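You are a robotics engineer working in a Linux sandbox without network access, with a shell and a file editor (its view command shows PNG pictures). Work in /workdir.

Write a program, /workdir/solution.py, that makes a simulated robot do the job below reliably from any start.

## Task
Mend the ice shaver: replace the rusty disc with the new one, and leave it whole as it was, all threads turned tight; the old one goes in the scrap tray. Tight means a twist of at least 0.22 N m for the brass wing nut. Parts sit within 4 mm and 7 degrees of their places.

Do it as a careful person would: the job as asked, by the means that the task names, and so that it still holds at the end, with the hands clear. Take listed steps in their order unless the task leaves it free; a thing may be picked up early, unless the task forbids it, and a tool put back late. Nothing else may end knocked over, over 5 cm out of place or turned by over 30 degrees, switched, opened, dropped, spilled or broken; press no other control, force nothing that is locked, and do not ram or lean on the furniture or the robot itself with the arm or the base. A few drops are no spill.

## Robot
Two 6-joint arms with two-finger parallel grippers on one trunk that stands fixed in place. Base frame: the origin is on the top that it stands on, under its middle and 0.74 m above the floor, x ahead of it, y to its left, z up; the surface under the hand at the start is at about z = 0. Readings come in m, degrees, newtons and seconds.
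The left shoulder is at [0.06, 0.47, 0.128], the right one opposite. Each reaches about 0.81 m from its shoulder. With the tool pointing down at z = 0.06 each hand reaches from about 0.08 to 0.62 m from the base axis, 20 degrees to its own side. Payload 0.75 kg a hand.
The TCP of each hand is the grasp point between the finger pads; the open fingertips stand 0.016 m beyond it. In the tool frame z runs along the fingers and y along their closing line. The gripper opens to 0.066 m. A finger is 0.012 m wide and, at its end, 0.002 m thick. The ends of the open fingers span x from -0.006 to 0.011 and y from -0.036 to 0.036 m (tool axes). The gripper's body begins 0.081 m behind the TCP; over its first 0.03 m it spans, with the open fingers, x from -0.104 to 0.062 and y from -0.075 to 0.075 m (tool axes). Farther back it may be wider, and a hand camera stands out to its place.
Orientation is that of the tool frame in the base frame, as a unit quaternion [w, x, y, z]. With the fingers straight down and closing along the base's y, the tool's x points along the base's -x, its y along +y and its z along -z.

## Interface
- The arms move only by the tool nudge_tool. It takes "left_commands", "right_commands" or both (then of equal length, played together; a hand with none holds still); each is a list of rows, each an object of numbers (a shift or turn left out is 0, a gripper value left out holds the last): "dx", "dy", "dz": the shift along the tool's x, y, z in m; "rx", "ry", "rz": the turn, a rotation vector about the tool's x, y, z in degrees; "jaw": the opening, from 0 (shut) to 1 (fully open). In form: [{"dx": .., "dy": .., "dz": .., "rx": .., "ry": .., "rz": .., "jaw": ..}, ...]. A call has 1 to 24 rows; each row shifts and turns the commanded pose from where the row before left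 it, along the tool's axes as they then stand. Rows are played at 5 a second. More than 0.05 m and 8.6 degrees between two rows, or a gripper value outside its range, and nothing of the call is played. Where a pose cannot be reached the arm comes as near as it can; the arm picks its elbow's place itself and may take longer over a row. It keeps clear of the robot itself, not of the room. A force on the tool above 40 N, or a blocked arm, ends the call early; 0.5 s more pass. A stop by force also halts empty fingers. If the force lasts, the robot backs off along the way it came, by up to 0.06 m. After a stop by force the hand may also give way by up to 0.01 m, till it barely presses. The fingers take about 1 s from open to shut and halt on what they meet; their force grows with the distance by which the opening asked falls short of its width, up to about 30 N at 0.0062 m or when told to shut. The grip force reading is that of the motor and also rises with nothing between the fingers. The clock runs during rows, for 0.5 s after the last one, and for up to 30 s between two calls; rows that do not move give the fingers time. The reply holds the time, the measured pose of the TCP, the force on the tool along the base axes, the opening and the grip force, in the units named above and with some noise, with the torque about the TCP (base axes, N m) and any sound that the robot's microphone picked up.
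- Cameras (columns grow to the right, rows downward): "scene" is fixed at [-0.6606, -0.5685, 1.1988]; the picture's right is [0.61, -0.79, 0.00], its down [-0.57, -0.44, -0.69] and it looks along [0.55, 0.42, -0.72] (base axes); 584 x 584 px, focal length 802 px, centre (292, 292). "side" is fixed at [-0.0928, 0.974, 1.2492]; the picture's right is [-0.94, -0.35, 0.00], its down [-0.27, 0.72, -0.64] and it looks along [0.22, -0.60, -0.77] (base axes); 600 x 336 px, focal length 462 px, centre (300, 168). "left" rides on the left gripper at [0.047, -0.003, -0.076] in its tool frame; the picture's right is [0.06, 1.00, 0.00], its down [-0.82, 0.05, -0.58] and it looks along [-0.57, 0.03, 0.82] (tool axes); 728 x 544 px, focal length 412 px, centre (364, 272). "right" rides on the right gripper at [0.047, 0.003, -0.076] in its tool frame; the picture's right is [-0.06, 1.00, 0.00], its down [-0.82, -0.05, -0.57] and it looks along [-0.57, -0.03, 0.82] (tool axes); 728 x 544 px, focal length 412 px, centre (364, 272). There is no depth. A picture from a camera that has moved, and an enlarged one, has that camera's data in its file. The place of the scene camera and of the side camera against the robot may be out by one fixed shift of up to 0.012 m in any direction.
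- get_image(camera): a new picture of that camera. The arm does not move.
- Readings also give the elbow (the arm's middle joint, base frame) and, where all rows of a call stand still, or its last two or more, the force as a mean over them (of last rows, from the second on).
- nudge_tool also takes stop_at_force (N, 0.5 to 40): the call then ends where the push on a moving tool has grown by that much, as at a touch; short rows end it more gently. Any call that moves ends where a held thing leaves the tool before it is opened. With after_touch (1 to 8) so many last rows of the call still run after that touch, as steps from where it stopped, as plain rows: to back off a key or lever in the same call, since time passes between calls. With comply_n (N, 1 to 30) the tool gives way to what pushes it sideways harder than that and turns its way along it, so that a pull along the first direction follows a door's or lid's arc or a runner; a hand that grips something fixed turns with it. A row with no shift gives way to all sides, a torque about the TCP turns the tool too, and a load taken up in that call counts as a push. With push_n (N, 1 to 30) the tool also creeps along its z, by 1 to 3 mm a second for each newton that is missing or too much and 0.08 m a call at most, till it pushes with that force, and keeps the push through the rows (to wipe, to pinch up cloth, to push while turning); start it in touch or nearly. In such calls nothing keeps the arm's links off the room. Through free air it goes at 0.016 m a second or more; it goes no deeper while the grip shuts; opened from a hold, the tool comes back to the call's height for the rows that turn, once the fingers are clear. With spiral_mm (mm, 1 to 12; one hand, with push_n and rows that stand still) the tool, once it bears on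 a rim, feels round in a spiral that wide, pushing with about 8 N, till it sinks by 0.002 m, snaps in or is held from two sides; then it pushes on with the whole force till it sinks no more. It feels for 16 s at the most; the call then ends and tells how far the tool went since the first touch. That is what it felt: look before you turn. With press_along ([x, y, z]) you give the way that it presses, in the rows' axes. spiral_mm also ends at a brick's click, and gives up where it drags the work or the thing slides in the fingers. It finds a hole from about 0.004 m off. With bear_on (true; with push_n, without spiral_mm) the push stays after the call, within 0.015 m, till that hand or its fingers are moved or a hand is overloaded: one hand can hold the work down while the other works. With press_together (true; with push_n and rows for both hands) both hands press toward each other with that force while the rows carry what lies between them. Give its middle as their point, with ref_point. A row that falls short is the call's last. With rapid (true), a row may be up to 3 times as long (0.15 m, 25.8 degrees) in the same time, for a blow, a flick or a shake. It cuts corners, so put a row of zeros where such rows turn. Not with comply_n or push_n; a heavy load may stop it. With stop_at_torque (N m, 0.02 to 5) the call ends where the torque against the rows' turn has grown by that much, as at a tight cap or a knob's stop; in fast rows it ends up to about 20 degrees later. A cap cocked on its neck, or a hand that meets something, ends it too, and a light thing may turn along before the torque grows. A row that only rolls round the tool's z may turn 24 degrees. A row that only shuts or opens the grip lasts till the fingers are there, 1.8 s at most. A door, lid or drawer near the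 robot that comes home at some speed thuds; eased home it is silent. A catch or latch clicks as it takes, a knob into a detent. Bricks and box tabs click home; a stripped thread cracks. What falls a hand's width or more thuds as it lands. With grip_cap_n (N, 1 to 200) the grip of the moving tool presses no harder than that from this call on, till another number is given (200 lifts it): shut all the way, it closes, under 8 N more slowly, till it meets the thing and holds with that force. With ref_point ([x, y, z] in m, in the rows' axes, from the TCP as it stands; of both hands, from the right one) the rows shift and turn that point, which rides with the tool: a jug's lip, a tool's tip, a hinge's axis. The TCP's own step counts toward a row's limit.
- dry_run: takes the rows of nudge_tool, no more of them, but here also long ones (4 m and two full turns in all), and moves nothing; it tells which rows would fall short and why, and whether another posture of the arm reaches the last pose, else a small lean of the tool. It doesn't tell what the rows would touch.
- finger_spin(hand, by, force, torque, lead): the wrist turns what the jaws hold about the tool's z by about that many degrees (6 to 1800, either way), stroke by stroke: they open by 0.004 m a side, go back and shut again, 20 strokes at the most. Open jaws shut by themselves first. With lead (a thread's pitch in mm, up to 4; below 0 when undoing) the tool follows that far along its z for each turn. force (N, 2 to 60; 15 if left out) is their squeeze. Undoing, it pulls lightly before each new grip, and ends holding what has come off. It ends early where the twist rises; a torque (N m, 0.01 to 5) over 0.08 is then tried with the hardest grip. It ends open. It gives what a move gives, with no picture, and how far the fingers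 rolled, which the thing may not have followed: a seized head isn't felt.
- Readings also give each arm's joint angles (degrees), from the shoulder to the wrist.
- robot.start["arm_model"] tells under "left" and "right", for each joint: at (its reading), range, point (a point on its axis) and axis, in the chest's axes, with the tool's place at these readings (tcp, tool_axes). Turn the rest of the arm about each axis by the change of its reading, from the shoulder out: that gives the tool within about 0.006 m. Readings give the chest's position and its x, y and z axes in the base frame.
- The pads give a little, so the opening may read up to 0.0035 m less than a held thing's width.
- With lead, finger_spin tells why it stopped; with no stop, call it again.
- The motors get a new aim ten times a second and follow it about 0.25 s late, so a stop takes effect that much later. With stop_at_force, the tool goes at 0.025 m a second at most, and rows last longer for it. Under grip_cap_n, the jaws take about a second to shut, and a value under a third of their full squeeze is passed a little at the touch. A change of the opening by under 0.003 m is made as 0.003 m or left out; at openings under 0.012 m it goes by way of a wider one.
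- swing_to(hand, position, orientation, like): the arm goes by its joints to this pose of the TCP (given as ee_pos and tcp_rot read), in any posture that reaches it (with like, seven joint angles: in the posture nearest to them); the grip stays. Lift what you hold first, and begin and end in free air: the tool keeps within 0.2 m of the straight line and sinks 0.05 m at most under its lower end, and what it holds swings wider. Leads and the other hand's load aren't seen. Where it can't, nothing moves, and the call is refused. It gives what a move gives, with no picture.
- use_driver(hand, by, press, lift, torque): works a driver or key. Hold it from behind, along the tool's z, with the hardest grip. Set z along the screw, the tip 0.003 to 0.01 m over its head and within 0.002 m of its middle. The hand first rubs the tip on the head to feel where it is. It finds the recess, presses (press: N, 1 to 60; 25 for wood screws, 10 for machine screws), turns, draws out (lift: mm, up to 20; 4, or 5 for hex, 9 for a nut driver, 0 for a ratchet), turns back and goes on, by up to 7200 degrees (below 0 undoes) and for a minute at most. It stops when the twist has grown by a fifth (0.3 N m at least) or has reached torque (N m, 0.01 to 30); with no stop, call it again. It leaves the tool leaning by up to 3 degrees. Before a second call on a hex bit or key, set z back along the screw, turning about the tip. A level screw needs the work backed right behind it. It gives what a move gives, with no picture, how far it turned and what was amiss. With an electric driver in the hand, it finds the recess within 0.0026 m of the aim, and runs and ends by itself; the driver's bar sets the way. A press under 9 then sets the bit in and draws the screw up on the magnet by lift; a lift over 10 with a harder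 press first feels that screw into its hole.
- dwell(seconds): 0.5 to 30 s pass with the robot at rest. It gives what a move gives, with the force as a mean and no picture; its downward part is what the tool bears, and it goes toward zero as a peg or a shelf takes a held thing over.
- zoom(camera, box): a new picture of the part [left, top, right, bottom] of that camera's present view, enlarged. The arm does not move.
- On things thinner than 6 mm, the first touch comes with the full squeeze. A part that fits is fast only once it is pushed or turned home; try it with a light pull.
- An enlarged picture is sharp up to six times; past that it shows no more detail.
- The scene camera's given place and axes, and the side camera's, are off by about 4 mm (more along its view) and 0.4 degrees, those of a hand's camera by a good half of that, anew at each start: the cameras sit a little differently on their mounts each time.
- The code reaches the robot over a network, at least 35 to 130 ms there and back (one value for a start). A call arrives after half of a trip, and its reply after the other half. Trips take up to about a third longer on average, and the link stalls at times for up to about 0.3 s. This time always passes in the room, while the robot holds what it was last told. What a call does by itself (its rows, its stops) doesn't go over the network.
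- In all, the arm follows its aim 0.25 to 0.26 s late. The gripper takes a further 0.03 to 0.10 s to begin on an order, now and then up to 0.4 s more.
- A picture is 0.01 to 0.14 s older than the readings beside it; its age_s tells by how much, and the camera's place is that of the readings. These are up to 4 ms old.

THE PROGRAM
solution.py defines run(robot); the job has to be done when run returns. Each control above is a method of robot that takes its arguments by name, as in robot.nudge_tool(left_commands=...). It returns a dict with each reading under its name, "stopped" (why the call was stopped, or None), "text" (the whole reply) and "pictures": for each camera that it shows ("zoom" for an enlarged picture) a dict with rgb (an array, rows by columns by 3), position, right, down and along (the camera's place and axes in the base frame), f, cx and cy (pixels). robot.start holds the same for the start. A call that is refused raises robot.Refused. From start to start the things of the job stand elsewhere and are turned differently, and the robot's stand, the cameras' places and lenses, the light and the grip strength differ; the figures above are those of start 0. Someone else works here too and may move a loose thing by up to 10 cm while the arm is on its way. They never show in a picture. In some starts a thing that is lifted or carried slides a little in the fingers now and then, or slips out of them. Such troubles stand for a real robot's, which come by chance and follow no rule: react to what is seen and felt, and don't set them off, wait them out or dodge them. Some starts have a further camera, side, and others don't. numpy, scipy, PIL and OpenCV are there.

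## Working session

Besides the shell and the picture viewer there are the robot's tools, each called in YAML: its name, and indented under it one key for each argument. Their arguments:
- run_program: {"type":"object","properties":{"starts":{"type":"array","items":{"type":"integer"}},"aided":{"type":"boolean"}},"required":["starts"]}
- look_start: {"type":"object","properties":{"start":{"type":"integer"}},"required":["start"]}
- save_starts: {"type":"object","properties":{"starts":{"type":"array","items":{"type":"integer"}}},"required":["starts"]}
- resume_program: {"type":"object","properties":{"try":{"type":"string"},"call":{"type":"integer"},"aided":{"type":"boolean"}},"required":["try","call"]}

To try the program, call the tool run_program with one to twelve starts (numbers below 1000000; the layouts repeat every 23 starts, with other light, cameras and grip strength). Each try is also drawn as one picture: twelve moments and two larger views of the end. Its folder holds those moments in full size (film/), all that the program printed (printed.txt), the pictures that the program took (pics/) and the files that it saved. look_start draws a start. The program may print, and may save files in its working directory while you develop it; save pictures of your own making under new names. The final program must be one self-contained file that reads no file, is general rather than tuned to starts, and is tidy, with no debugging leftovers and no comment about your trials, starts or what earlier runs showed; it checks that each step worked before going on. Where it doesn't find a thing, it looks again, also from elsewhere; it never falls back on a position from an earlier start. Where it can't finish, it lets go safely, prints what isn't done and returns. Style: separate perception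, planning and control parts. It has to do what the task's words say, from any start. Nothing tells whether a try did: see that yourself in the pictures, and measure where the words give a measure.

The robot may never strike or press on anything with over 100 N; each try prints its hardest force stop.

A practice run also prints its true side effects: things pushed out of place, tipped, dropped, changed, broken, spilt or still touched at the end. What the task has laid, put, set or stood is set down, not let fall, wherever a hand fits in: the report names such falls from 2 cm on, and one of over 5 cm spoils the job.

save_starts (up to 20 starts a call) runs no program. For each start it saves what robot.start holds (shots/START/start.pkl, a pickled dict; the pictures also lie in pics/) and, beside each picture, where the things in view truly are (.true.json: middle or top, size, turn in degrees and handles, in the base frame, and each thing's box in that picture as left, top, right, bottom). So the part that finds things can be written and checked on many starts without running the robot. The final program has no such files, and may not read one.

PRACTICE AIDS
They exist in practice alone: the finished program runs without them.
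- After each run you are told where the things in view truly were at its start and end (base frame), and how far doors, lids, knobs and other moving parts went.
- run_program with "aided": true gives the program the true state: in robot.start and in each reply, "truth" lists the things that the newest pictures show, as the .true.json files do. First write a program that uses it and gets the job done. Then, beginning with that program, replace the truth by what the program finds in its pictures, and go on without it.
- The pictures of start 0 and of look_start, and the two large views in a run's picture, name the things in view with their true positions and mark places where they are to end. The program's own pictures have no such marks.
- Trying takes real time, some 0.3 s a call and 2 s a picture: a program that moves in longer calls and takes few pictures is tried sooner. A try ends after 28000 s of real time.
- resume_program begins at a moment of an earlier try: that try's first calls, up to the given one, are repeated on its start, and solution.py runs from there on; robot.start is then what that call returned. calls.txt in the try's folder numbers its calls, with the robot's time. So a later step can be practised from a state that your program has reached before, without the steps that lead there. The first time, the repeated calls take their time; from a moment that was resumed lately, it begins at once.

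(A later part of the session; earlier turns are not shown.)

```bash
cd /workdir && wc -l src/*.py && cat src/00_head.py src/10_geom.py src/15_chain.py src/20_shapes.py
```

```text
   26 src/00_head.py
  198 src/10_geom.py
   48 src/15_chain.py
  180 src/20_shapes.py
  343 src/30_vision.py
   75 src/40_calib.py
  245 src/45_bench.py
  177 src/50_plan.py
  226 src/60_arm.py
  366 src/70_worker.py
  201 src/80_job.py
 2085 total
"""Replace the rusty disc of a hand-cranked ice shaver.

The left hand takes the shaver apart, lays the parts out on the table, fits the
new disc and builds everything up again; the right hand bins the old disc.
The arms' readings are too coarse for these fits, so each grip and each fit is
guided by the hand's camera: drawings of the parts are matched to its pictures.

Sections: geometry, drawings, perception, planning, control, the job.
Lengths are in metres, angles in degrees, and a pose is a 4 x 4 matrix.
"""
import copy
from collections import namedtuple
from functools import partial
from itertools import product

import cv2
import numpy as np
from scipy.spatial import ConvexHull
from scipy.spatial.transform import Rotation

MM = 0.001
UP = np.array([0.0, 0.0, 1.0])


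class Failure(Exception):
    """A step did not work."""


# =============================================================================
# Geometry
# =============================================================================

def turn(vector):
    """Rotation matrix of a rotation vector."""
    return cv2.Rodrigues(np.radians(np.asarray(vector, float)))[0]


def turn_vector(matrix):
    return Rotation.from_matrix(matrix).as_rotvec(degrees=True)


def pose(position=(0, 0, 0), rotation=None, yaw=0.0):
    result = np.eye(4)
    result[:3, :3] = turn(yaw * UP) if rotation is None else rotation
    result[:3, 3] = position
    return result


def down(yaw, lean=0.0):
    """The tool pointing down, or leaning, with its camera looking along yaw."""
    return turn(yaw * UP) @ turn([0, -lean, 0]) @ np.diag([-1.0, 1, -1])


def inverse(frame):
    return pose(-frame[:3, :3].T @ frame[:3, 3], frame[:3, :3].T)


def apply(frame, points):
    return np.asarray(points) @ frame[:3, :3].T + frame[:3, 3]


def shifted(frame, offset):
    return pose(offset) @ frame


def raised(frame, height):
    return shifted(frame, height * UP)


def motion(twist, pivot):
    """The rigid motion that turns by twist[3:] about pivot and shifts by twist[:3]."""
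    rotation = turn(twist[3:])
    return pose(pivot + twist[:3] - rotation @ pivot, rotation)


def difference(goal, frame):
    """Shift and turn, along the world's axes, that take frame to goal."""
    return np.r_[goal[:3, 3] - frame[:3, 3], turn_vector(goal[:3, :3] @ frame[:3, :3].T)]


def yaw_of(frame):
    return float(np.degrees(np.arctan2(frame[1, 0] - frame[0, 1], frame[0, 0] + frame[1, 1])))


def heading_of(tool):
    return yaw_of(tool @ np.diag([-1, 1, -1, 1]))


def tilt_of(frame):
    return float(np.degrees(np.arccos(np.clip(frame[2, 2], -1, 1))))


def position(frame):
    return frame[:3, 3]


def height_of(frame):
    return float(frame[2, 3])


def wrap(angle, period=360.0):
    return (angle + period / 2) % period - period / 2


def norm(vector):
    return float(np.linalg.norm(vector))


def unit(vectors):
    return vectors / np.maximum(np.linalg.norm(vectors, axis=-1, keepdims=True), 1e-12)


def grid(centre, reach, step):
    """Points on a level square grid, within reach of centre."""
    ticks = np.arange(-int(reach / step), int(reach / step) + 1) * step
    offsets = np.stack(np.meshgrid(ticks, ticks, 0.0), -1).reshape(-1, 3)
    return centre + offsets[np.linalg.norm(offsets, axis=1) <= reach * 1.01]


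def sample_segments(starts, ends, spacing):
    """Points and directions at about even spacing along straight segments."""
    spans = ends - starts
    counts = np.maximum(1, np.round(np.linalg.norm(spans, axis=1) / spacing)).astype(int)
    index = np.repeat(np.arange(len(counts)), counts)
    rank = np.arange(counts.sum()) - np.repeat(np.cumsum(counts) - counts, counts)
    share = (rank + 0.5) / counts[index]
    return starts[index] + share[:, None] * spans[index], unit(spans)[index]


class Hull:
    """A convex solid, given by its corners."""

    def __init__(self, corners, material, trust=1.0):
        self.corners = np.asarray(corners, float)
        self.material, self.trust = material, trust
        hull = ConvexHull(self.corners)
        self.planes = hull.equations[np.unique(hull.equations.round(5), axis=0, return_index=True)[1]]
        pairs = set()
        for facet, neighbours in enumerate(hull.neighbors):
            for corner, other in enumerate(neighbours):
                if hull.equations[facet, :3] @ hull.equations[other, :3] < 0.99:
                    pairs.add(tuple(sorted(np.delete(hull.simplices[facet], corner))))
        self.pairs = np.array(sorted(pairs))
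        self.centre = (self.corners.min(0) + self.corners.max(0)) / 2
        self.radius = np.linalg.norm(self.corners - self.centre, axis=1).max()

    def edges(self, eye, spacing):
        return sample_segments(self.corners[self.pairs[:, 0]], self.corners[self.pairs[:, 1]], spacing)

    def hit(self, eye, rays):
        """Distance to the solid along each ray (inf for a miss) and the normal there."""
        slope = rays @ self.planes[:, :3].T + 1e-15
        reach = -(self.planes[:, :3] @ eye + self.planes[:, 3]) / slope
        entries = np.where(slope < 0, reach, -np.inf)
        entry, leave = entries.max(1), np.where(slope > 0, reach, np.inf).min(1)
        return np.where((entry < leave) & (entry > 0), entry, np.inf), self.planes[entries.argmax(1), :3]


class Tube:
    """An upright cylinder, optionally bored, and optionally slotted along x."""

    def __init__(self, outer, low, high, material, inner=0.0, at=(0, 0), slot=0.0, trust=1.0):
        self.outer, self.inner, self.low, self.high, self.slot = outer, inner, low, high, slot
        self.material, self.trust = material, trust
        self.at = np.array([at[0], at[1], 0.0])
        self.centre = self.at + UP * (low + high) / 2
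        self.radius = np.hypot(outer, (high - low) / 2)
        ring = np.radians(np.arange(0, 360, 22.5))
        self.corners = self.at + np.array([[outer * np.cos(a), outer * np.sin(a), z]
                                           for a in ring for z in (low, high)])

    def edges(self, eye, spacing):
        points, tangents, starts, ends = [], [], [], []
        for radius in (self.outer, self.inner)[:1 + (self.inner > 0)]:
            count = max(12, int(2 * np.pi * radius / spacing))
            angle = (np.arange(count) + 0.5) * 2 * np.pi / count
            angle = angle[np.abs(radius * np.sin(angle)) >= self.slot / 2]
            for z in (self.low, self.high):
                points.append(np.c_[radius * np.cos(angle), radius * np.sin(angle), np.full(len(angle), z)])
                tangents.append(np.c_[-np.sin(angle), np.cos(angle), 0 * angle])
        x, y, _ = eye - self.at
        if np.hypot(x, y) > self.outer * 1.02:
            for side in (-1, 1):
                angle = np.arctan2(y, x) + side * np.arccos(self.outer / np.hypot(x, y))
                rim = (self.outer + 2e-5) * np.array([np.cos(angle), np.sin(angle), 0])
                if abs(rim[1]) >= self.slot / 2:
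                    starts.append(rim + self.low * UP)
                    ends.append(rim + self.high * UP)
        if self.slot:
            near, far = (np.sqrt(r ** 2 - self.slot ** 2 / 4) for r in (self.inner, self.outer))
            for sx in (-1, 1):
                for sy in (-1, 1):
                    face = [[sx * r, sy * self.slot / 2, z] for r, z in
                            ((near, self.low), (far, self.low), (far, self.high), (near, self.high))]
                    starts += face
                    ends += face[1:] + face[:1]
        if starts:
            straight = sample_segments(np.array(starts), np.array(ends), spacing)
            points.append(straight[0])
            tangents.append(straight[1])
        return np.vstack(points) + self.at, np.vstack(tangents)

    def hit(self, eye, rays):
        eye = eye - self.at
        flat = (rays[:, :2] ** 2).sum(1) + 1e-15
        middle = -(rays[:, :2] @ eye[:2]) / flat
        miss = eye[:2] @ eye[:2] - middle ** 2 * flat
        with np.errstate(invalid="ignore"):
            options = [(np.where(rays[:, 2] < 0, self.high, self.low) - eye[2]) / (rays[:, 2] + 1e-15),
                       middle - np.sqrt((self.outer ** 2 - miss) / flat),
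                       middle + np.sqrt((self.inner ** 2 - miss) / flat)]
            if self.slot:
                options.append((np.sign(rays[:, 1]) * self.slot / 2 - eye[1]) / (rays[:, 1] + 1e-15))
            reach = np.array(options)
            spots = eye + reach[..., None] * rays
            radius = np.hypot(spots[..., 0], spots[..., 1])
            solid = ((reach > 0) & (radius < self.outer + 1e-7) & (radius > self.inner - 1e-7)
                     & (spots[..., 2] > self.low - 1e-7) & (spots[..., 2] < self.high + 1e-7)
                     & (np.abs(spots[..., 1]) > self.slot / 2 - 1e-7))
        reach = np.where(solid, reach, np.inf)
        face, each = reach.argmin(0), np.arange(len(rays))
        outward = unit(np.nan_to_num(spots[face, each]) * [1, 1, 0])
        normals = np.array([-np.sign(rays) * UP, outward, -outward, -np.sign(rays) * [0, 1, 0]])
        return reach[face, each], normals[face, each]


class Chain:
    """The six joints of an arm, as the robot itself reckons them."""

    JOINTS = [0, 1, 3, 4, 5, 6]

    def __init__(self, model, chest):
        self.rest = np.array(model["at"])[self.JOINTS]
        self.limits = np.array(model["range"])[self.JOINTS].T + [[4], [-4]]
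        self.points = np.array(model["point"])[self.JOINTS] + chest
        self.axes = unit(np.array(model["axis"])[self.JOINTS])
        self.tip = pose(model["tcp"] + chest, Rotation.from_matrix(np.transpose(model["tool_axes"])).as_matrix())

    def links(self, joints):
        """The tool's pose, and a point on each joint's axis with that axis."""
        frame, points, axes = np.eye(4), [], []
        for point, axis, angle in zip(self.points, self.axes, joints - self.rest):
            points.append(apply(frame, point))
            axes.append(frame[:3, :3] @ axis)
            frame = frame @ motion(np.r_[0, 0, 0, axis * angle], point)
        return frame @ self.tip, np.array(points), np.array(axes)

    def tool(self, joints):
        return self.links(joints)[0]


WEIGHTS = np.repeat([1 / MM, 1.0], 3)


def twists(points, axes, at):
    """The shift of a point and the turn, per degree of each joint."""
    return np.r_[np.radians(np.cross(axes, at - points)).T, axes.T]


def solve_joints(links, goal, joints, limits=(-np.inf, np.inf)):
    """The joint angles near the given ones that reach goal; at a limit, the lean gives way."""
    for _ in range(20):
        tool, points, axes = links(joints)
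        matrix, miss = WEIGHTS[:, None] * twists(points, axes, tool[:3, 3]), WEIGHTS * difference(goal, tool)
        free = np.ones(6, bool)
        for _ in range(2):
            step = np.linalg.solve(matrix.T @ matrix * np.outer(free, free) + 1e-3 * np.eye(6), free * (matrix.T @ miss))
            free &= ~((joints <= limits[0]) & (step < 0) | (joints >= limits[1]) & (step > 0))
        joints = np.clip(joints + step / max(1, np.abs(step).max() / 25), *limits)
        if np.abs(step).max() < 0.02:
            break
    return joints


# =============================================================================
# Drawings of the things and of the robot
# =============================================================================

WOOD, RED, DARK, WHITE, STEEL, BRASS, RUST, BROWN, HOLE, GREEN, FINGER = range(11)
COLOURS = np.array([(195, 155, 95), (145, 28, 28), (45, 43, 42), (190, 185, 170), (150, 148, 142),
                    (190, 150, 35), (120, 80, 55), (85, 40, 20), (0, 0, 0), (50, 125, 80), (18, 17, 15)], float)

# Mean and spread of log(red / green), log(green / blue) and log(green), against the table's wood.
TINTS = {WOOD: ((0, 0, -0.15), (0.05, 0.06, 0.4)), RED: ((1.0, -0.25, -1.2), (0.27, 0.14, 0.6)),
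         DARK: ((-0.14, -0.32, -1.5), (0.12, 0.13, 0.4)), WHITE: ((-0.16, -0.35, 0.1), (0.06, 0.07, 0.45)),
         STEEL: ((-0.16, -0.35, 0), (0.06, 0.07, 0.45)), BRASS: ((0.2, 0.75, -0.7), (0.3, 0.25, 0.9)),
         RUST: ((0.35, 0.04, -0.85), (0.08, 0.13, 0.45)), GREEN: ((-0.65, -0.1, -0.3), (0.08, 0.08, 0.45))}


def expected_contrast():
    """Direction of the colour change between two materials; zero where gloss makes it unsure."""
    table = unit(COLOURS[None] - COLOURS[:, None])
    unsure = [(STEEL, WHITE), (BRASS, WOOD), (STEEL, BRASS), (DARK, FINGER), (DARK, BROWN), (RED, BROWN)]
    for one, other in unsure + [(HOLE, material) for material in range(len(COLOURS))]:
        table[one, other] = table[other, one] = 0
    for grey in (STEEL, WHITE):
        table[WOOD, grey] = unit(np.array([-0.6, -0.1, 0.8]))
        table[grey, WOOD] = -table[WOOD, grey]
    return table


def expected_clarity():
    """How far an edge between two materials can be relied on."""
    table = 1 - 0.6 * np.eye(len(COLOURS))
    table[FINGER, FINGER] = 0
    table[FINGER, DARK] = table[DARK, FINGER] = 0.3
    return table


CONTRAST, CLARITY = expected_contrast(), expected_clarity()


def box(xs, ys, zs, material, trust=1.0):
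    return Hull([(x, y, z) for x in xs for y in ys for z in zs], material, trust)


def block(xs, ys, zs, material, trust=1.0):
    """A box, in millimetres."""
    return box(*(np.array(span) * MM for span in (xs, ys, zs)), material, trust)


def lathe(outer, low, high, material, inner=0.0, at=(0, 0), slot=0.0, trust=1.0):
    """A tube, in millimetres."""
    return Tube(outer * MM, low * MM, high * MM, material, inner * MM, np.array(at) * MM, slot * MM, trust)


SIDES = (-1, 1)
POST = 78
TRAY_FLOOR = 4 * MM


def draw_frame():
    solids = [block((46.1, 64.3), (-65, 65), (0, 5.8), RED), lathe(66, 70.5, 81.5, RED, inner=44.1),
              lathe(60.1, 81.5, 93.9, RED, inner=51.9, slot=18), lathe(44, 52, 70.4, STEEL, trust=0)]
    for s in SIDES:
        solids += [block((-64.5, 64.5), (s * 65, s * 97.7), (0, 6), RED),
                   block((-13.5, 13.5), (s * 64, s * 89.9), (6, 81.2), RED),
                   lathe(8.8, 81.2, 150, RED, at=(0, s * POST)), lathe(3.7, 150, 166.5, STEEL, at=(0, s * POST)),
                   lathe(3, 166.5, 169.2, STEEL, at=(0, s * POST))]
        solids += [lathe(4.5, 6, 6.5, STEEL, at=(t * 47.5, s * 81.5)) for t in SIDES]
    return solids


def draw_disc(material):
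    solids = [lathe(50, 0, 4, material), lathe(8, 4, 17.2, material)]
    solids += [block((s * 49, s * 60), (-5.7, 5.7), (0, 4), material) for s in SIDES]
    blade = block((12.9, 41), (3.9, 5.9), (3, 4.1), HOLE).corners
    return solids + [Hull(blade @ turn((9.35 + angle) * UP).T, HOLE) for angle in range(0, 360, 60)]


def draw_drum():
    return [lathe(50.1, 0, 51.8, WHITE, inner=46)] + [
        lathe(50.2, z - 0.9, z + 0.9, DARK, inner=49) for z in (15, 37)]


def draw_spindle():
    solids = [lathe(44.6, 9, 13, STEEL), lathe(6, 13, 93, STEEL), block((-3.55, 3.55), (-3.55, 3.55), (93, 108.9), STEEL)]
    return solids + [lathe(2, 0, 9, STEEL, at=turn(angle * UP)[:2, 0] * 30, trust=0) for angle in range(0, 360, 90)]


def draw_bar():
    return [block((-13.9, 13.9), (-91.9, 91.9), (0, 11.9), RED), lathe(12.6, 11.9, 26.1, BRASS, inner=7.3)] + [
        lathe(4.8, 11.8, 12, HOLE, at=(0, s * POST)) for s in SIDES]


def draw_nut():
    wing = [(6, 1.9), (16.85, 7.75), (19.8, 15.35), (16.9, 22.4), (11.05, 21.6), (6, 9)]
    return [lathe(8.1, 0, 10.7, BRASS, inner=4.8)] + [
        Hull(np.array([(t * 1.7, s * y, z) for y, z in wing for t in SIDES]) * MM, BRASS) for s in SIDES]


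def draw_wheel():
    solids = [lathe(49.9, 2, 11.4, DARK, inner=40.3), lathe(7.8, 11.4, 38.5, BROWN, at=(0, -41.9), trust=0.3)]
    for s in SIDES:
        solids += [block((s * 4.45, s * 13.5), (-13.5, 13.5), (0, 17.6), DARK),
                   block((-4.45, 4.45), (s * 4.45, s * 13.5), (0, 17.6), DARK),
                   block((s * 13.5, s * 41), (-4.5, 4.5), (4, 9.2), DARK),
                   block((-4.5, 4.5), (s * 13.5, s * 41), (4, 9.2), DARK)]
    return solids


def draw_finger(side):
    """One finger in the tool's axes, with the jaws shut."""
    blade = [(x, y, z) for x, z in ((8.4, 16.1), (-1.7, 16.0)) for y in (0, 1.5)]
    blade += [(x, y, z) for x, z in ((20.5, -45.2), (-23.6, -45.8)) for y in (6.07, 29)]
    root = [(x, y, z) for y in (5.5, 24) for x, z in ((25, -45), (30, -49), (32, -57), (30, -72), (-17, -72), (-17, -45))]
    return [Hull(np.array(corners) * [1, side, 1] * MM, FINGER, trust) for corners, trust in ((blade, 1), (root, 0))]


def draw_tray():
    solids = [block((-72, 72), (-77, 77), (0, TRAY_FLOOR / MM), GREEN, trust=0)]
    for s in SIDES:
        solids += [block((s * 72, s * 75), (-70, 70), (0, 22), GREEN), block((-65, 65), (s * 77, s * 80), (0, 22), GREEN)]
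    return solids


def draw_leaflet():
    def prism(section, half, trust):
        return Hull(np.array([(x, s * half, z) for x, z in section for s in SIDES]) * MM, WHITE, trust)
    return [prism([(-96, 1), (-95, 0), (57, 264), (58, 263)], 210, 1), prism([(-94, 0), (96, 0), (57, 258)], 205, 0)]


def draw_mast():
    """The camera mast, in the base frame."""
    pole = [lathe(24, z, z + 1, DARK, at=(x, 0)).corners for x, z in ((-3, 80), (-168, 580))]
    return [lathe(46, 0, 45, STEEL, trust=0), lathe(36, 45, 90, DARK, trust=0), Hull(np.vstack(pole), DARK, 0)]


def draw_limbs(joints):
    """An arm's links, between the given points."""
    knob = block((-28, 28), (-28, 28), (-28, 28), DARK).corners
    return [Hull(np.vstack([knob + one, knob + other]), DARK, 0) for one, other in zip(joints, joints[1:])]


FRAME = draw_frame()
FINGERS = {side: draw_finger(side) for side in SIDES}
PALM = [block((-25, 25), (-75, 75), (-110, -79), DARK, 0), block((-104, -25), (-32, 32), (-120, -81), DARK, 0),
        block((25, 70), (-25, 25), (-110, -64), DARK, 0)]
PEDESTAL = [lathe(108, 0, 20, DARK, trust=0), lathe(62, 20, 160, DARK, trust=0),
            block((-180, 0), (-55, 55), (0, 45), DARK, trust=0)]

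HEADING = -90  # of the hand while it works on the shaver
STROKE = (-135, 45)  # the headings between which it turns a nut


def grips(x, y, z, step):
    """Poses of the tool on a part, the best first; the offsets, in millimetres, are those at heading 0."""
    turns = sorted(wrap(np.arange(0, 360, step)), key=lambda angle: (abs(wrap(angle, 180)), abs(angle)))
    return [pose(yaw=HEADING + angle) @ pose(np.array([x, y, z]) * MM, down(0)) for angle in turns]


# period: the span of turns in which it looks different (the leaflet faces the robot); home: its pose in
# the shaver; opening and width: the jaws before and after gripping it; entry: its height over home where
# it comes free; mate: the loose part that it has to meet, and gate: the height by which it has met it.
Part = namedtuple("Part", "solids period home grips opening width entry mate gate", defaults=(None,) * 7)

WHEEL, BAR, SPINDLE, DRUM = "hand wheel", "cross bar", "press spindle", "ice drum"
OLD_DISC, NEW_DISC, NUTS = "rusty disc", "new disc", ("left wing nut", "right wing nut")
SHAVER, TRAY, LEAFLET, MAST = "shaver's frame", "scrap tray", "leaflet", "mast"
STACK = (DRUM, SPINDLE, BAR, *NUTS, WHEEL)  # what lies over the disc, from the bottom up

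PARTS = {
    WHEEL: Part(draw_wheel(), 360, pose(0.185 * UP), grips(3, 0, 28, 180), 0.045, 0.0264, 0.016, SPINDLE, 0.009),
    BAR: Part(draw_bar(), 180, pose(0.150 * UP), grips(3, 0, 19.5, 180), 0.05, 0.0277, 0.051, SPINDLE, 0.027),
    SPINDLE: Part(draw_spindle(), 90, pose(0.092 * UP), grips(3, 0, 111.5, 90), 0.03, 0.0075, 0.046, DRUM, 0.028),
    DRUM: Part(draw_drum(), 15, pose(0.086 * UP), grips(3, 48.2, 50, 15), 0.03, 0.002, 0.008),
    TRAY: Part(draw_tray(), 180), LEAFLET: Part(draw_leaflet(), 90)}
PARTS.update({name: Part(draw_disc(material), 180, pose(0.082 * UP), grips(3, 0, 23.5, 15), 0.04, 0.0154, 0.012)
              for name, material in ((OLD_DISC, RUST), (NEW_DISC, STEEL))})
PARTS.update({name: Part(draw_nut(), 180, pose((0, side * POST * MM, 0.1622)), grips(0, 0, 19.5, 180),
                         0.053, 0.0155, 0.007) for name, side in zip(NUTS, (1, -1))})
PITCH = 1.2 * MM
```

```bash
cd /workdir && cat src/30_vision.py src/40_calib.py
```

```text
# =============================================================================
# Perception
# =============================================================================

class Picture:
    """One picture with its pinhole camera."""

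    def __init__(self, data, camera=None):
        self.rgb = data["rgb"].astype(np.float32)
        self.focal = float(data["f"])
        self.centre = np.array([data["cx"], data["cy"]]) - 0.5
        self.size = np.array(self.rgb.shape[1::-1])
        axes = Rotation.from_matrix(np.c_[data["right"], data["down"], data["along"]]).as_matrix()
        self.camera = pose(data["position"], axes) if camera is None else camera
        self._blurred, self._likeness = {}, {}

    @property
    def eye(self):
        return self.camera[:3, 3]

    def seen_from(self, camera):
        """The same picture with its camera at another pose."""
        other = copy.copy(self)
        other.camera = camera
        return other

    def project(self, points):
        local = (points - self.eye) @ self.camera[:3, :3]
        return self.centre + self.focal * local[..., :2] / np.maximum(local[..., 2:], 1e-4)

    def rays(self, pixels):
        local = np.c_[(pixels - self.centre) / self.focal, np.ones(len(pixels))]
        return unit(local @ self.camera[:3, :3].T)

    def shows(self, pixels, margin=3):
        return ((pixels > margin) & (pixels < self.size - 1 - margin)).all(-1)

    def colours(self, pixels, blur):
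        """Colours at a two-dimensional array of pixel positions."""
        if blur not in self._blurred:
            self._blurred[blur] = cv2.GaussianBlur(self.rgb, (0, 0), blur)
        return cv2.remap(self._blurred[blur], pixels.astype(np.float32), None,
                         cv2.INTER_LINEAR, borderMode=cv2.BORDER_REPLICATE)

    def likeness(self, material):
        """How much each pixel looks like a material (0 to 1), whatever the light."""
        if material not in self._likeness:
            red, green, blue = np.moveaxis(np.log(cv2.GaussianBlur(self.rgb, (0, 0), 0.8) + 8), -1, 0)
            tints = np.stack([red - green, green - blue, green], -1)
            wood = tints[::3, ::3][((tints > (0, 0.27, 4.2)) & (tints < (0.4, 0.7, 5.6))).all(-1)[::3, ::3]]
            mean, spread = TINTS[material]
            centre = mean + (np.median(wood, axis=0) if len(wood) > 500 else np.array([0.19, 0.4, 5.0]))
            distance = (((tints - centre) / spread) ** 2).sum(-1)
            self._likeness[material] = (1 / (1 + (distance / 6) ** 3)).astype(np.float32)
        return self._likeness[material]

    def pixel_grid(self, cell, margin=0):
        """The middles of square cells that tile the picture and a margin of cells round it."""
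        columns, rows = (np.arange(-margin, count + margin) for count in self.size // cell)
        return (np.stack(np.meshgrid(columns, rows), -1) + 0.5) * cell - 0.5


Body = namedtuple("Body", "solids pose")
Hits = namedtuple("Hits", "distance normal material")
Edges = namedtuple("Edges", "point normal contrast weight owner")
Support = namedtuple("Support", "share count")


def cast(bodies, eye, rays):
    """What each ray meets first."""
    distance = np.where(rays[:, 2] < -1e-3, -eye[2] / np.minimum(rays[:, 2], -1e-3), 5.0)
    normal = np.tile(UP, (len(rays), 1))
    material = np.full(len(rays), WOOD)
    for body in bodies:
        origin = apply(inverse(body.pose), eye)
        local = rays @ body.pose[:3, :3]
        offsets = np.array([solid.centre for solid in body.solids]) - origin
        reach = (offsets ** 2).sum(1) - np.array([solid.radius for solid in body.solids]) ** 2
        close = offsets @ local.T > np.where(reach > 0, np.sqrt(np.abs(reach)), -np.inf)[:, None]
        for solid, mask in zip(body.solids, close):
            index = np.flatnonzero(mask)
            if len(index):
                found, facing = solid.hit(origin, local[index])
                nearer = found < distance[index]
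                index = index[nearer]
                distance[index], material[index] = found[nearer], solid.material
                normal[index] = facing[nearer] @ body.pose[:3, :3].T
    return Hits(distance, normal, material)


def outline(picture, bodies, spacing):
    """Points along all edges of the bodies, with their directions, weights and owners."""
    rows = []
    for owner, body in enumerate(bodies):
        eye = apply(inverse(body.pose), picture.eye)
        for solid in body.solids:
            if solid.trust > 0:
                point, tangent = solid.edges(eye, spacing * norm(solid.centre - eye) / picture.focal)
                rows.append((apply(body.pose, point), tangent @ body.pose[:3, :3].T,
                             np.full(len(point), solid.trust), np.full(len(point), owner)))
    return [np.concatenate(column) for column in zip(*rows)]


def visible_edges(picture, bodies, others, spacing=5.0):
    """The edges of the bodies that the picture should show, and their index in the outline."""
    points, tangents, weights, owners = outline(picture, bodies, spacing)
    pixels = picture.project(points)
    along = (picture.project(points + 1e-4 * tangents) - pixels) / 1e-4
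    depth = np.linalg.norm(points - picture.eye, axis=1)
    weights = weights * np.minimum(1, np.linalg.norm(along, axis=1) * depth / picture.focal)
    scene = list(bodies) + list(others)
    index = np.flatnonzero(picture.shows(pixels))
    index = index[cast(scene, picture.eye, picture.rays(pixels[index])).distance > depth[index] - 0.3 * MM]
    normals = unit(along[index] @ [[0, 1], [-1, 0]])
    before, after = (cast(scene, picture.eye, picture.rays(pixels[index] + side * normals))
                     for side in (-1.5, 1.5))
    crease = (before.normal * after.normal).sum(1) < 0.7
    step = np.abs(before.distance - after.distance) > 5 * MM + 12 * depth[index] / picture.focal
    differs = before.material != after.material
    covered = np.minimum(before.distance, after.distance) < depth[index] - 12 * MM
    keep = (crease | step | differs) & ~covered
    weights = weights[index] * CLARITY[before.material, after.material]
    keep &= weights > 0
    edges = (points[index], normals, CONTRAST[before.material, after.material], weights, owners[index])
    return Edges(*(column[keep] for column in edges)), index[keep]


def edge_response(picture, pixels, edges, offsets, blur):
    """How much the picture looks like each edge, at offsets across it (0 to 1)."""
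    step = offsets[1] - offsets[0]
    across = np.r_[offsets[0] - step, offsets, offsets[-1] + step]
    line = pixels[:, None] + across[:, None] * edges.normal[:, None]
    sideways = 1.5 * edges.normal[:, None] @ [[0, 1], [-1, 0]]
    colours = sum(picture.colours(line + k * sideways, blur) for k in (-1, 0, 1)) / 3
    slope = (colours[:, 2:] - colours[:, :-2]) / (2 * step) * np.hypot(blur, 0.8)
    slope = slope / (colours.mean((1, 2))[:, None, None] + 40)
    size = np.linalg.norm(slope, axis=2)
    agreement = np.einsum("nsc,nc->ns", slope, edges.contrast) / (size + 1e-9)
    signed = np.abs(edges.contrast).sum(1, keepdims=True) > 0
    size = size * np.where(signed, np.clip(0.45 + 0.9 * agreement, 0.05, 1), 1)
    return size / (size + 0.07)


def edge_candidates(picture, edges, reach, count=4):
    """The likeliest offsets of each edge in the picture, and their strengths."""
    step = max(0.5, reach / 16)
    offsets = np.arange(-reach - step, reach + 1.5 * step, step)
    response = edge_response(picture, picture.project(edges.point), edges, offsets, max(0.6, step))
    left, middle, right = response[:, :-2], response[:, 1:-1], response[:, 2:]
    peaks = np.where((middle > left) & (middle >= right) & (middle > 0.16), middle, 0)
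    exact = offsets[1:-1] + step * 0.5 * (left - right) / np.minimum(left - 2 * middle + right, -1e-6)
    best = np.argsort(-peaks, axis=1)[:, :count]
    strength = np.take_along_axis(peaks, best, 1)
    return np.where(strength > 0, np.take_along_axis(exact, best, 1), 0), strength


def edge_jacobian(picture, edges, pivot):
    """Pixels that each edge moves across itself per unit of a twist about pivot."""
    local = (edges.point - picture.eye) @ picture.camera[:3, :3]
    gradient = np.c_[edges.normal, -(edges.normal * local[:, :2]).sum(1) / local[:, 2]]
    gradient = (gradient * picture.focal / local[:, 2:]) @ picture.camera[:3, :3].T
    return np.c_[gradient, np.radians(np.cross(edges.point - pivot, gradient))]


def weigh_candidates(misses, strength, width):
    """Soft choice among the candidates of each edge; weak or distant ones count for little."""
    likelihood = strength ** 2 * np.exp(-0.5 * (misses / width) ** 2)
    return likelihood / (likelihood.sum(1, keepdims=True) + 0.04)


class Mover:
    """Bodies and cameras that a fit may move as one.

    freedom is a 6 x n matrix; each column is a twist about pivot of one standard deviation.
    """

    def __init__(self, pivot, freedom, bodies=(), pictures=()):
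        self.pivot, self.freedom = np.array(pivot, float), np.asarray(freedom, float)
        self.bodies, self.pictures = list(bodies), list(pictures)
        self.amount = np.zeros(self.freedom.shape[1])
        self.spread = self.freedom @ self.freedom.T

    @property
    def motion(self):
        return motion(self.freedom @ self.amount, self.pivot)


def loose(shift, angle):
    """Freedom to shift and turn every way; each is one value or one for each axis."""
    return np.diag(np.r_[np.broadcast_to(shift, 3), np.broadcast_to(angle, 3)])


def moved(frame, movers):
    for mover in reversed(movers):
        frame = mover.motion @ frame
    return frame


def fit(pictures, scene, names, movers, reach=6.0):
    """Move the movers until the named bodies of the scene match the pictures.

    reach is how many pixels the first guess may be off.  Returns for each name the
    share of its edges that was found and how many were expected.
    """
    stages = [max(reach / 2 ** k, 2.5) for k in range(max(0, int(np.ceil(np.log2(reach / 2.5)))) + 1)]
    bounds = np.cumsum([len(mover.amount) for mover in movers])[:-1]
    for stage in stages + [2.5]:
        bodies = {name: Body(body.solids, moved(body.pose, [m for m in movers if name in m.bodies]))
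                  for name, body in scene.items()}
        rows = []
        for picture in pictures:
            view = picture.seen_from(moved(picture.camera, [m for m in movers if picture in m.pictures]))
            edges, _ = visible_edges(view, [bodies[name] for name in names],
                                     [body for name, body in bodies.items() if name not in names])
            if len(edges.point):
                blocks = []
                for mover in movers:
                    sign = np.array([(name in mover.bodies) - (picture in mover.pictures) for name in names])
                    jacobian = edge_jacobian(view, edges, apply(mover.motion, mover.pivot))
                    blocks.append(sign[edges.owner, None] * (jacobian @ mover.freedom))
                rows.append((np.hstack(blocks), *edge_candidates(view, edges, stage), edges.weight, edges.owner))
        if not rows:
            return {name: Support(0.0, 0.0) for name in names}
        jacobian, offsets, strength, weight, owner = map(np.concatenate, zip(*rows))
        amount = np.concatenate([mover.amount for mover in movers])
        change = np.zeros_like(amount)
        for width in np.geomspace(stage / 2, max(stage / 5, 0.6), 10):
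            misses = offsets - (jacobian @ change)[:, None]
            shares = weigh_candidates(misses, strength, width) * weight[:, None] / (width + 1.5) ** 2
            information = jacobian.T @ (jacobian * shares.sum(1)[:, None]) + np.eye(len(amount))
            change = np.linalg.solve(information, jacobian.T @ (shares * offsets).sum(1) - amount)
        covariance = np.linalg.inv(information)
        for mover, index in zip(movers, np.split(np.arange(len(amount)), bounds)):
            mover.amount = (amount + change)[index]
            mover.spread = mover.freedom @ covariance[np.ix_(index, index)] @ mover.freedom.T
    found = weight * (np.where(np.abs(misses) < 1.2, strength, 0).max(1) > 0.25)
    expected = [weight[owner == k].sum() for k in range(len(names))]
    return {name: Support(found[owner == k].sum() / (expected[k] + 1e-9), expected[k])
            for k, name in enumerate(names)}


def overall(supports):
    """The supports of several bodies taken together."""
    count = sum(support.count for support in supports)
    return Support(sum(support.share * support.count for support in supports) / (count + 1e-9), count)


def materials_at(picture, bodies, pixels):
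    return cast(bodies, picture.eye, picture.rays(pixels.reshape(-1, 2))).material.reshape(pixels.shape[:2])


def aim_at_red(picture, bodies, others, reach, cell=6):
    """Turn of the camera that lays the drawn red paint over the red in the picture."""
    margin = int(reach / cell) + 1
    inner, outer = picture.pixel_grid(cell), picture.pixel_grid(cell, margin)
    seen = cv2.resize(picture.likeness(RED), inner.shape[1::-1], interpolation=cv2.INTER_AREA)
    seen = (seen - 0.4) * (materials_at(picture, others, inner) == WOOD)
    drawn = materials_at(picture, bodies, outer) == RED
    scores = cv2.matchTemplate(cv2.GaussianBlur(np.float32(drawn), (0, 0), 1), np.float32(seen), cv2.TM_CCORR)
    shift = (margin - np.array(np.unravel_index(scores.argmax(), scores.shape))[::-1]) * cell
    middle = outer[drawn].mean(0) if drawn.any() else picture.centre
    drawn_ray, seen_ray = picture.rays(np.array([middle, middle + shift]))
    return motion(np.r_[0, 0, 0, np.degrees(np.cross(seen_ray, drawn_ray))], picture.eye)


def placed(frame, bodies):
    return [Body(body.solids, frame @ body.pose) for body in bodies]


def corners_of(bodies):
    return np.vstack([apply(body.pose, solid.corners) for body in bodies for solid in body.solids])


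def centre_of(body):
    corners = corners_of([body])
    return (corners.min(0) + corners.max(0)) / 2


def hidden_by(picture, bodies, rim=0):
    """The pixels that the bodies cover, with a rim of so many more."""
    covered = np.uint8(materials_at(picture, bodies, picture.pixel_grid(4)) != WOOD)
    covered = cv2.resize(covered, tuple(picture.size), interpolation=cv2.INTER_NEAREST)
    return cv2.dilate(covered, np.ones((2 * rim + 1, 2 * rim + 1))) > 0


class ColourSearch:
    """Looks for a thing by its colours, in the part of a picture that known bodies leave free."""

    def __init__(self, picture, known):
        self.picture, self.free = picture, ~hidden_by(picture, known)
        self.maps = {}

    def evidence(self, material, points):
        """Above zero where a point shows the material, below where it shows another, zero where it is hidden."""
        if material not in self.maps:
            self.maps[material] = np.pad(self.free * (self.picture.likeness(material) - 0.3), 1)
        pixels = np.clip(self.picture.project(points) + 1.5, 0, self.picture.size + 1).astype(int)
        return self.maps[material][pixels[..., 1], pixels[..., 0]]

    def scores(self, bodies, shifts, detail):
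        """For each shift of the bodies: how well their colours match and differ from what is round them."""
        picture = self.picture
        pixels = np.clip(picture.project(corners_of(bodies)), -picture.size, 2 * picture.size)
        low, high = pixels.min(0), pixels.max(0)
        ticks = np.linspace(1.15 * low - 0.15 * high, 1.15 * high - 0.15 * low, detail)
        rays = picture.rays(np.stack(np.meshgrid(*ticks.T), -1).reshape(-1, 2))
        hits = cast(bodies, picture.eye, rays)
        points = picture.eye + hits.distance[:, None] * rays
        inside = hits.material != WOOD
        size = 1 + 2 * (detail // 14)
        around = (cv2.dilate(np.uint8(inside).reshape(detail, detail), np.ones((size, size))).ravel() > 0) & ~inside
        if not around.any():
            return np.zeros(len(shifts))
        total = -self.evidence(np.bincount(hits.material[inside]).argmax(), points[around] + shifts[:, None]).mean(1)
        for material in TINTS.keys() & set(hits.material[inside]):
            own = self.evidence(material, points[hits.material == material] + shifts[:, None])
            total += 1.3 * own.sum(1) / inside.sum()
        return total

    def scan(self, thing, rests, places, detail):
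        """The best score at each place, with the pose that gives it."""
        middle = places[np.linalg.norm(places - np.median(places, axis=0), axis=1).argmin()]
        table = np.array([self.scores(placed(shifted(rest, middle), thing), places - middle, detail) for rest in rests])
        return table.max(0), [shifted(rests[best], place) for best, place in zip(table.argmax(0), places)]

    def candidates(self, thing, period, centre, reach, rest=np.eye(4)):
        """Up to three likely poses of a thing (bodies in its own axes) within reach of centre, the best first."""
        size = np.linalg.norm(corners_of(placed(rest, thing))[:, :2], axis=1).max()
        step = np.clip(size / 4, 6 * MM, 0.02)
        places = grid(centre * [1, 1, 0], reach, step)
        places = places[self.picture.shows(self.picture.project(places), -0.1 * self.picture.size[0])]
        found = []
        if len(places):
            coarse, fine = ([pose(yaw=yaw) @ rest for yaw in wrap(np.arange(0, period, by), period)] for by in (22.5, 7.5))
            scores, _ = self.scan(thing, coarse, places, 16)
            while len(found) < 3 and scores.max() > 0.2:
                peak = places[scores.argmax()]
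                scores[np.linalg.norm(places - peak, axis=1) < size] = 0
                close, poses = self.scan(thing, fine, grid(peak, 1.34 * step, step / 3), 44)
                found.append((close.max(), poses[close.argmax()]))
        return [frame for _, frame in sorted(found, key=lambda candidate: -candidate[0])]


class Calibration:
    """Where a hand and its camera truly are, in the shaver's axes, for given joint readings.

    It learns the joints' zero errors and sag, the robot's stand and the camera's
    mount from the pictures in which the shaver was found.
    """

    ZEROS, SAG, STAND, MOUNT = slice(0, 6), slice(6, 12), slice(12, 18), slice(18, 24)
    NOISE = np.diag(np.repeat([0.25 * MM, 0.07], 3) ** 2)

    def __init__(self, chain, mount):
        self.chain, self.first_mount, self.first_stand = chain, mount, np.eye(4)
        self.prior = np.diag(np.r_[np.full(6, 3.0), 0, 1, 1, 0, 2, 0, 0.012, 0.012, 1.5 * MM, 0.3, 0.3, 0.7,
                                   np.full(3, 2.2 * MM), np.full(3, 0.15)] ** 2 + 1e-12)
        self.values, self.spread = np.zeros(24), self.prior.copy()
        self.sightings = []

    @property
    def stand(self):
        """The pose of the robot's base."""
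        return motion(self.values[self.STAND], np.zeros(3)) @ self.first_stand

    @property
    def mount(self):
        """The pose of the camera in the tool's axes."""
        return motion(self.values[self.MOUNT], self.first_mount[:3, 3]) @ self.first_mount

    def set_mount(self, mount, spread):
        self.first_mount, self.values[self.MOUNT] = mount, 0
        self.prior[self.MOUNT, self.MOUNT] = spread + 0.5 * self.NOISE
        self.update()

    def levers(self, joints):
        """The lever of the hand's weight about each joint."""
        tool, points, axes = self.chain.links(joints)
        return (np.cross(apply(tool, [0, 0, -0.1]) - points, -UP) * axes).sum(1)

    def links(self, joints):
        tool, points, axes = self.chain.links(joints + self.values[self.ZEROS] + self.values[self.SAG] * self.levers(joints))
        stand = self.stand
        return stand @ tool, apply(stand, points), axes @ stand[:3, :3].T

    def tool(self, joints):
        return self.links(joints)[0]

    def camera(self, joints):
        return self.tool(joints) @ self.mount

    def sensitivity(self, joints):
        """The camera's pose, and its twist per unit of each value."""
        tool, points, axes = self.links(joints)
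        camera = tool @ self.mount
        by_joint = twists(points, axes, camera[:3, 3])
        by_stand = np.c_[np.eye(6, 3), twists(self.values[self.STAND][:3], np.eye(3), camera[:3, 3])]
        return camera, np.c_[by_joint, by_joint * self.levers(joints), by_stand, np.kron(np.eye(2), tool[:3, :3])]

    def learn(self, joints, camera, spread):
        self.sightings = self.sightings[:12] + self.sightings[12:][-24:] + [(joints, camera, spread + self.NOISE)]
        self.update()

    def update(self):
        """Fit the values to all sightings; those that disagree with the rest count for less."""
        for settled in (False, True, True):
            information = np.linalg.inv(self.prior)
            pull = -information @ self.values
            for joints, seen, spread in self.sightings:
                camera, matrix = self.sensitivity(joints)
                miss, weight = difference(seen, camera), np.linalg.inv(spread)
                if settled:
                    weight = weight / (1 + miss @ weight @ miss / 20)
                information, pull = information + matrix.T @ weight @ matrix, pull + matrix.T @ weight @ miss
            self.spread = np.linalg.inv(information)
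            self.values = self.values + self.spread @ pull
```

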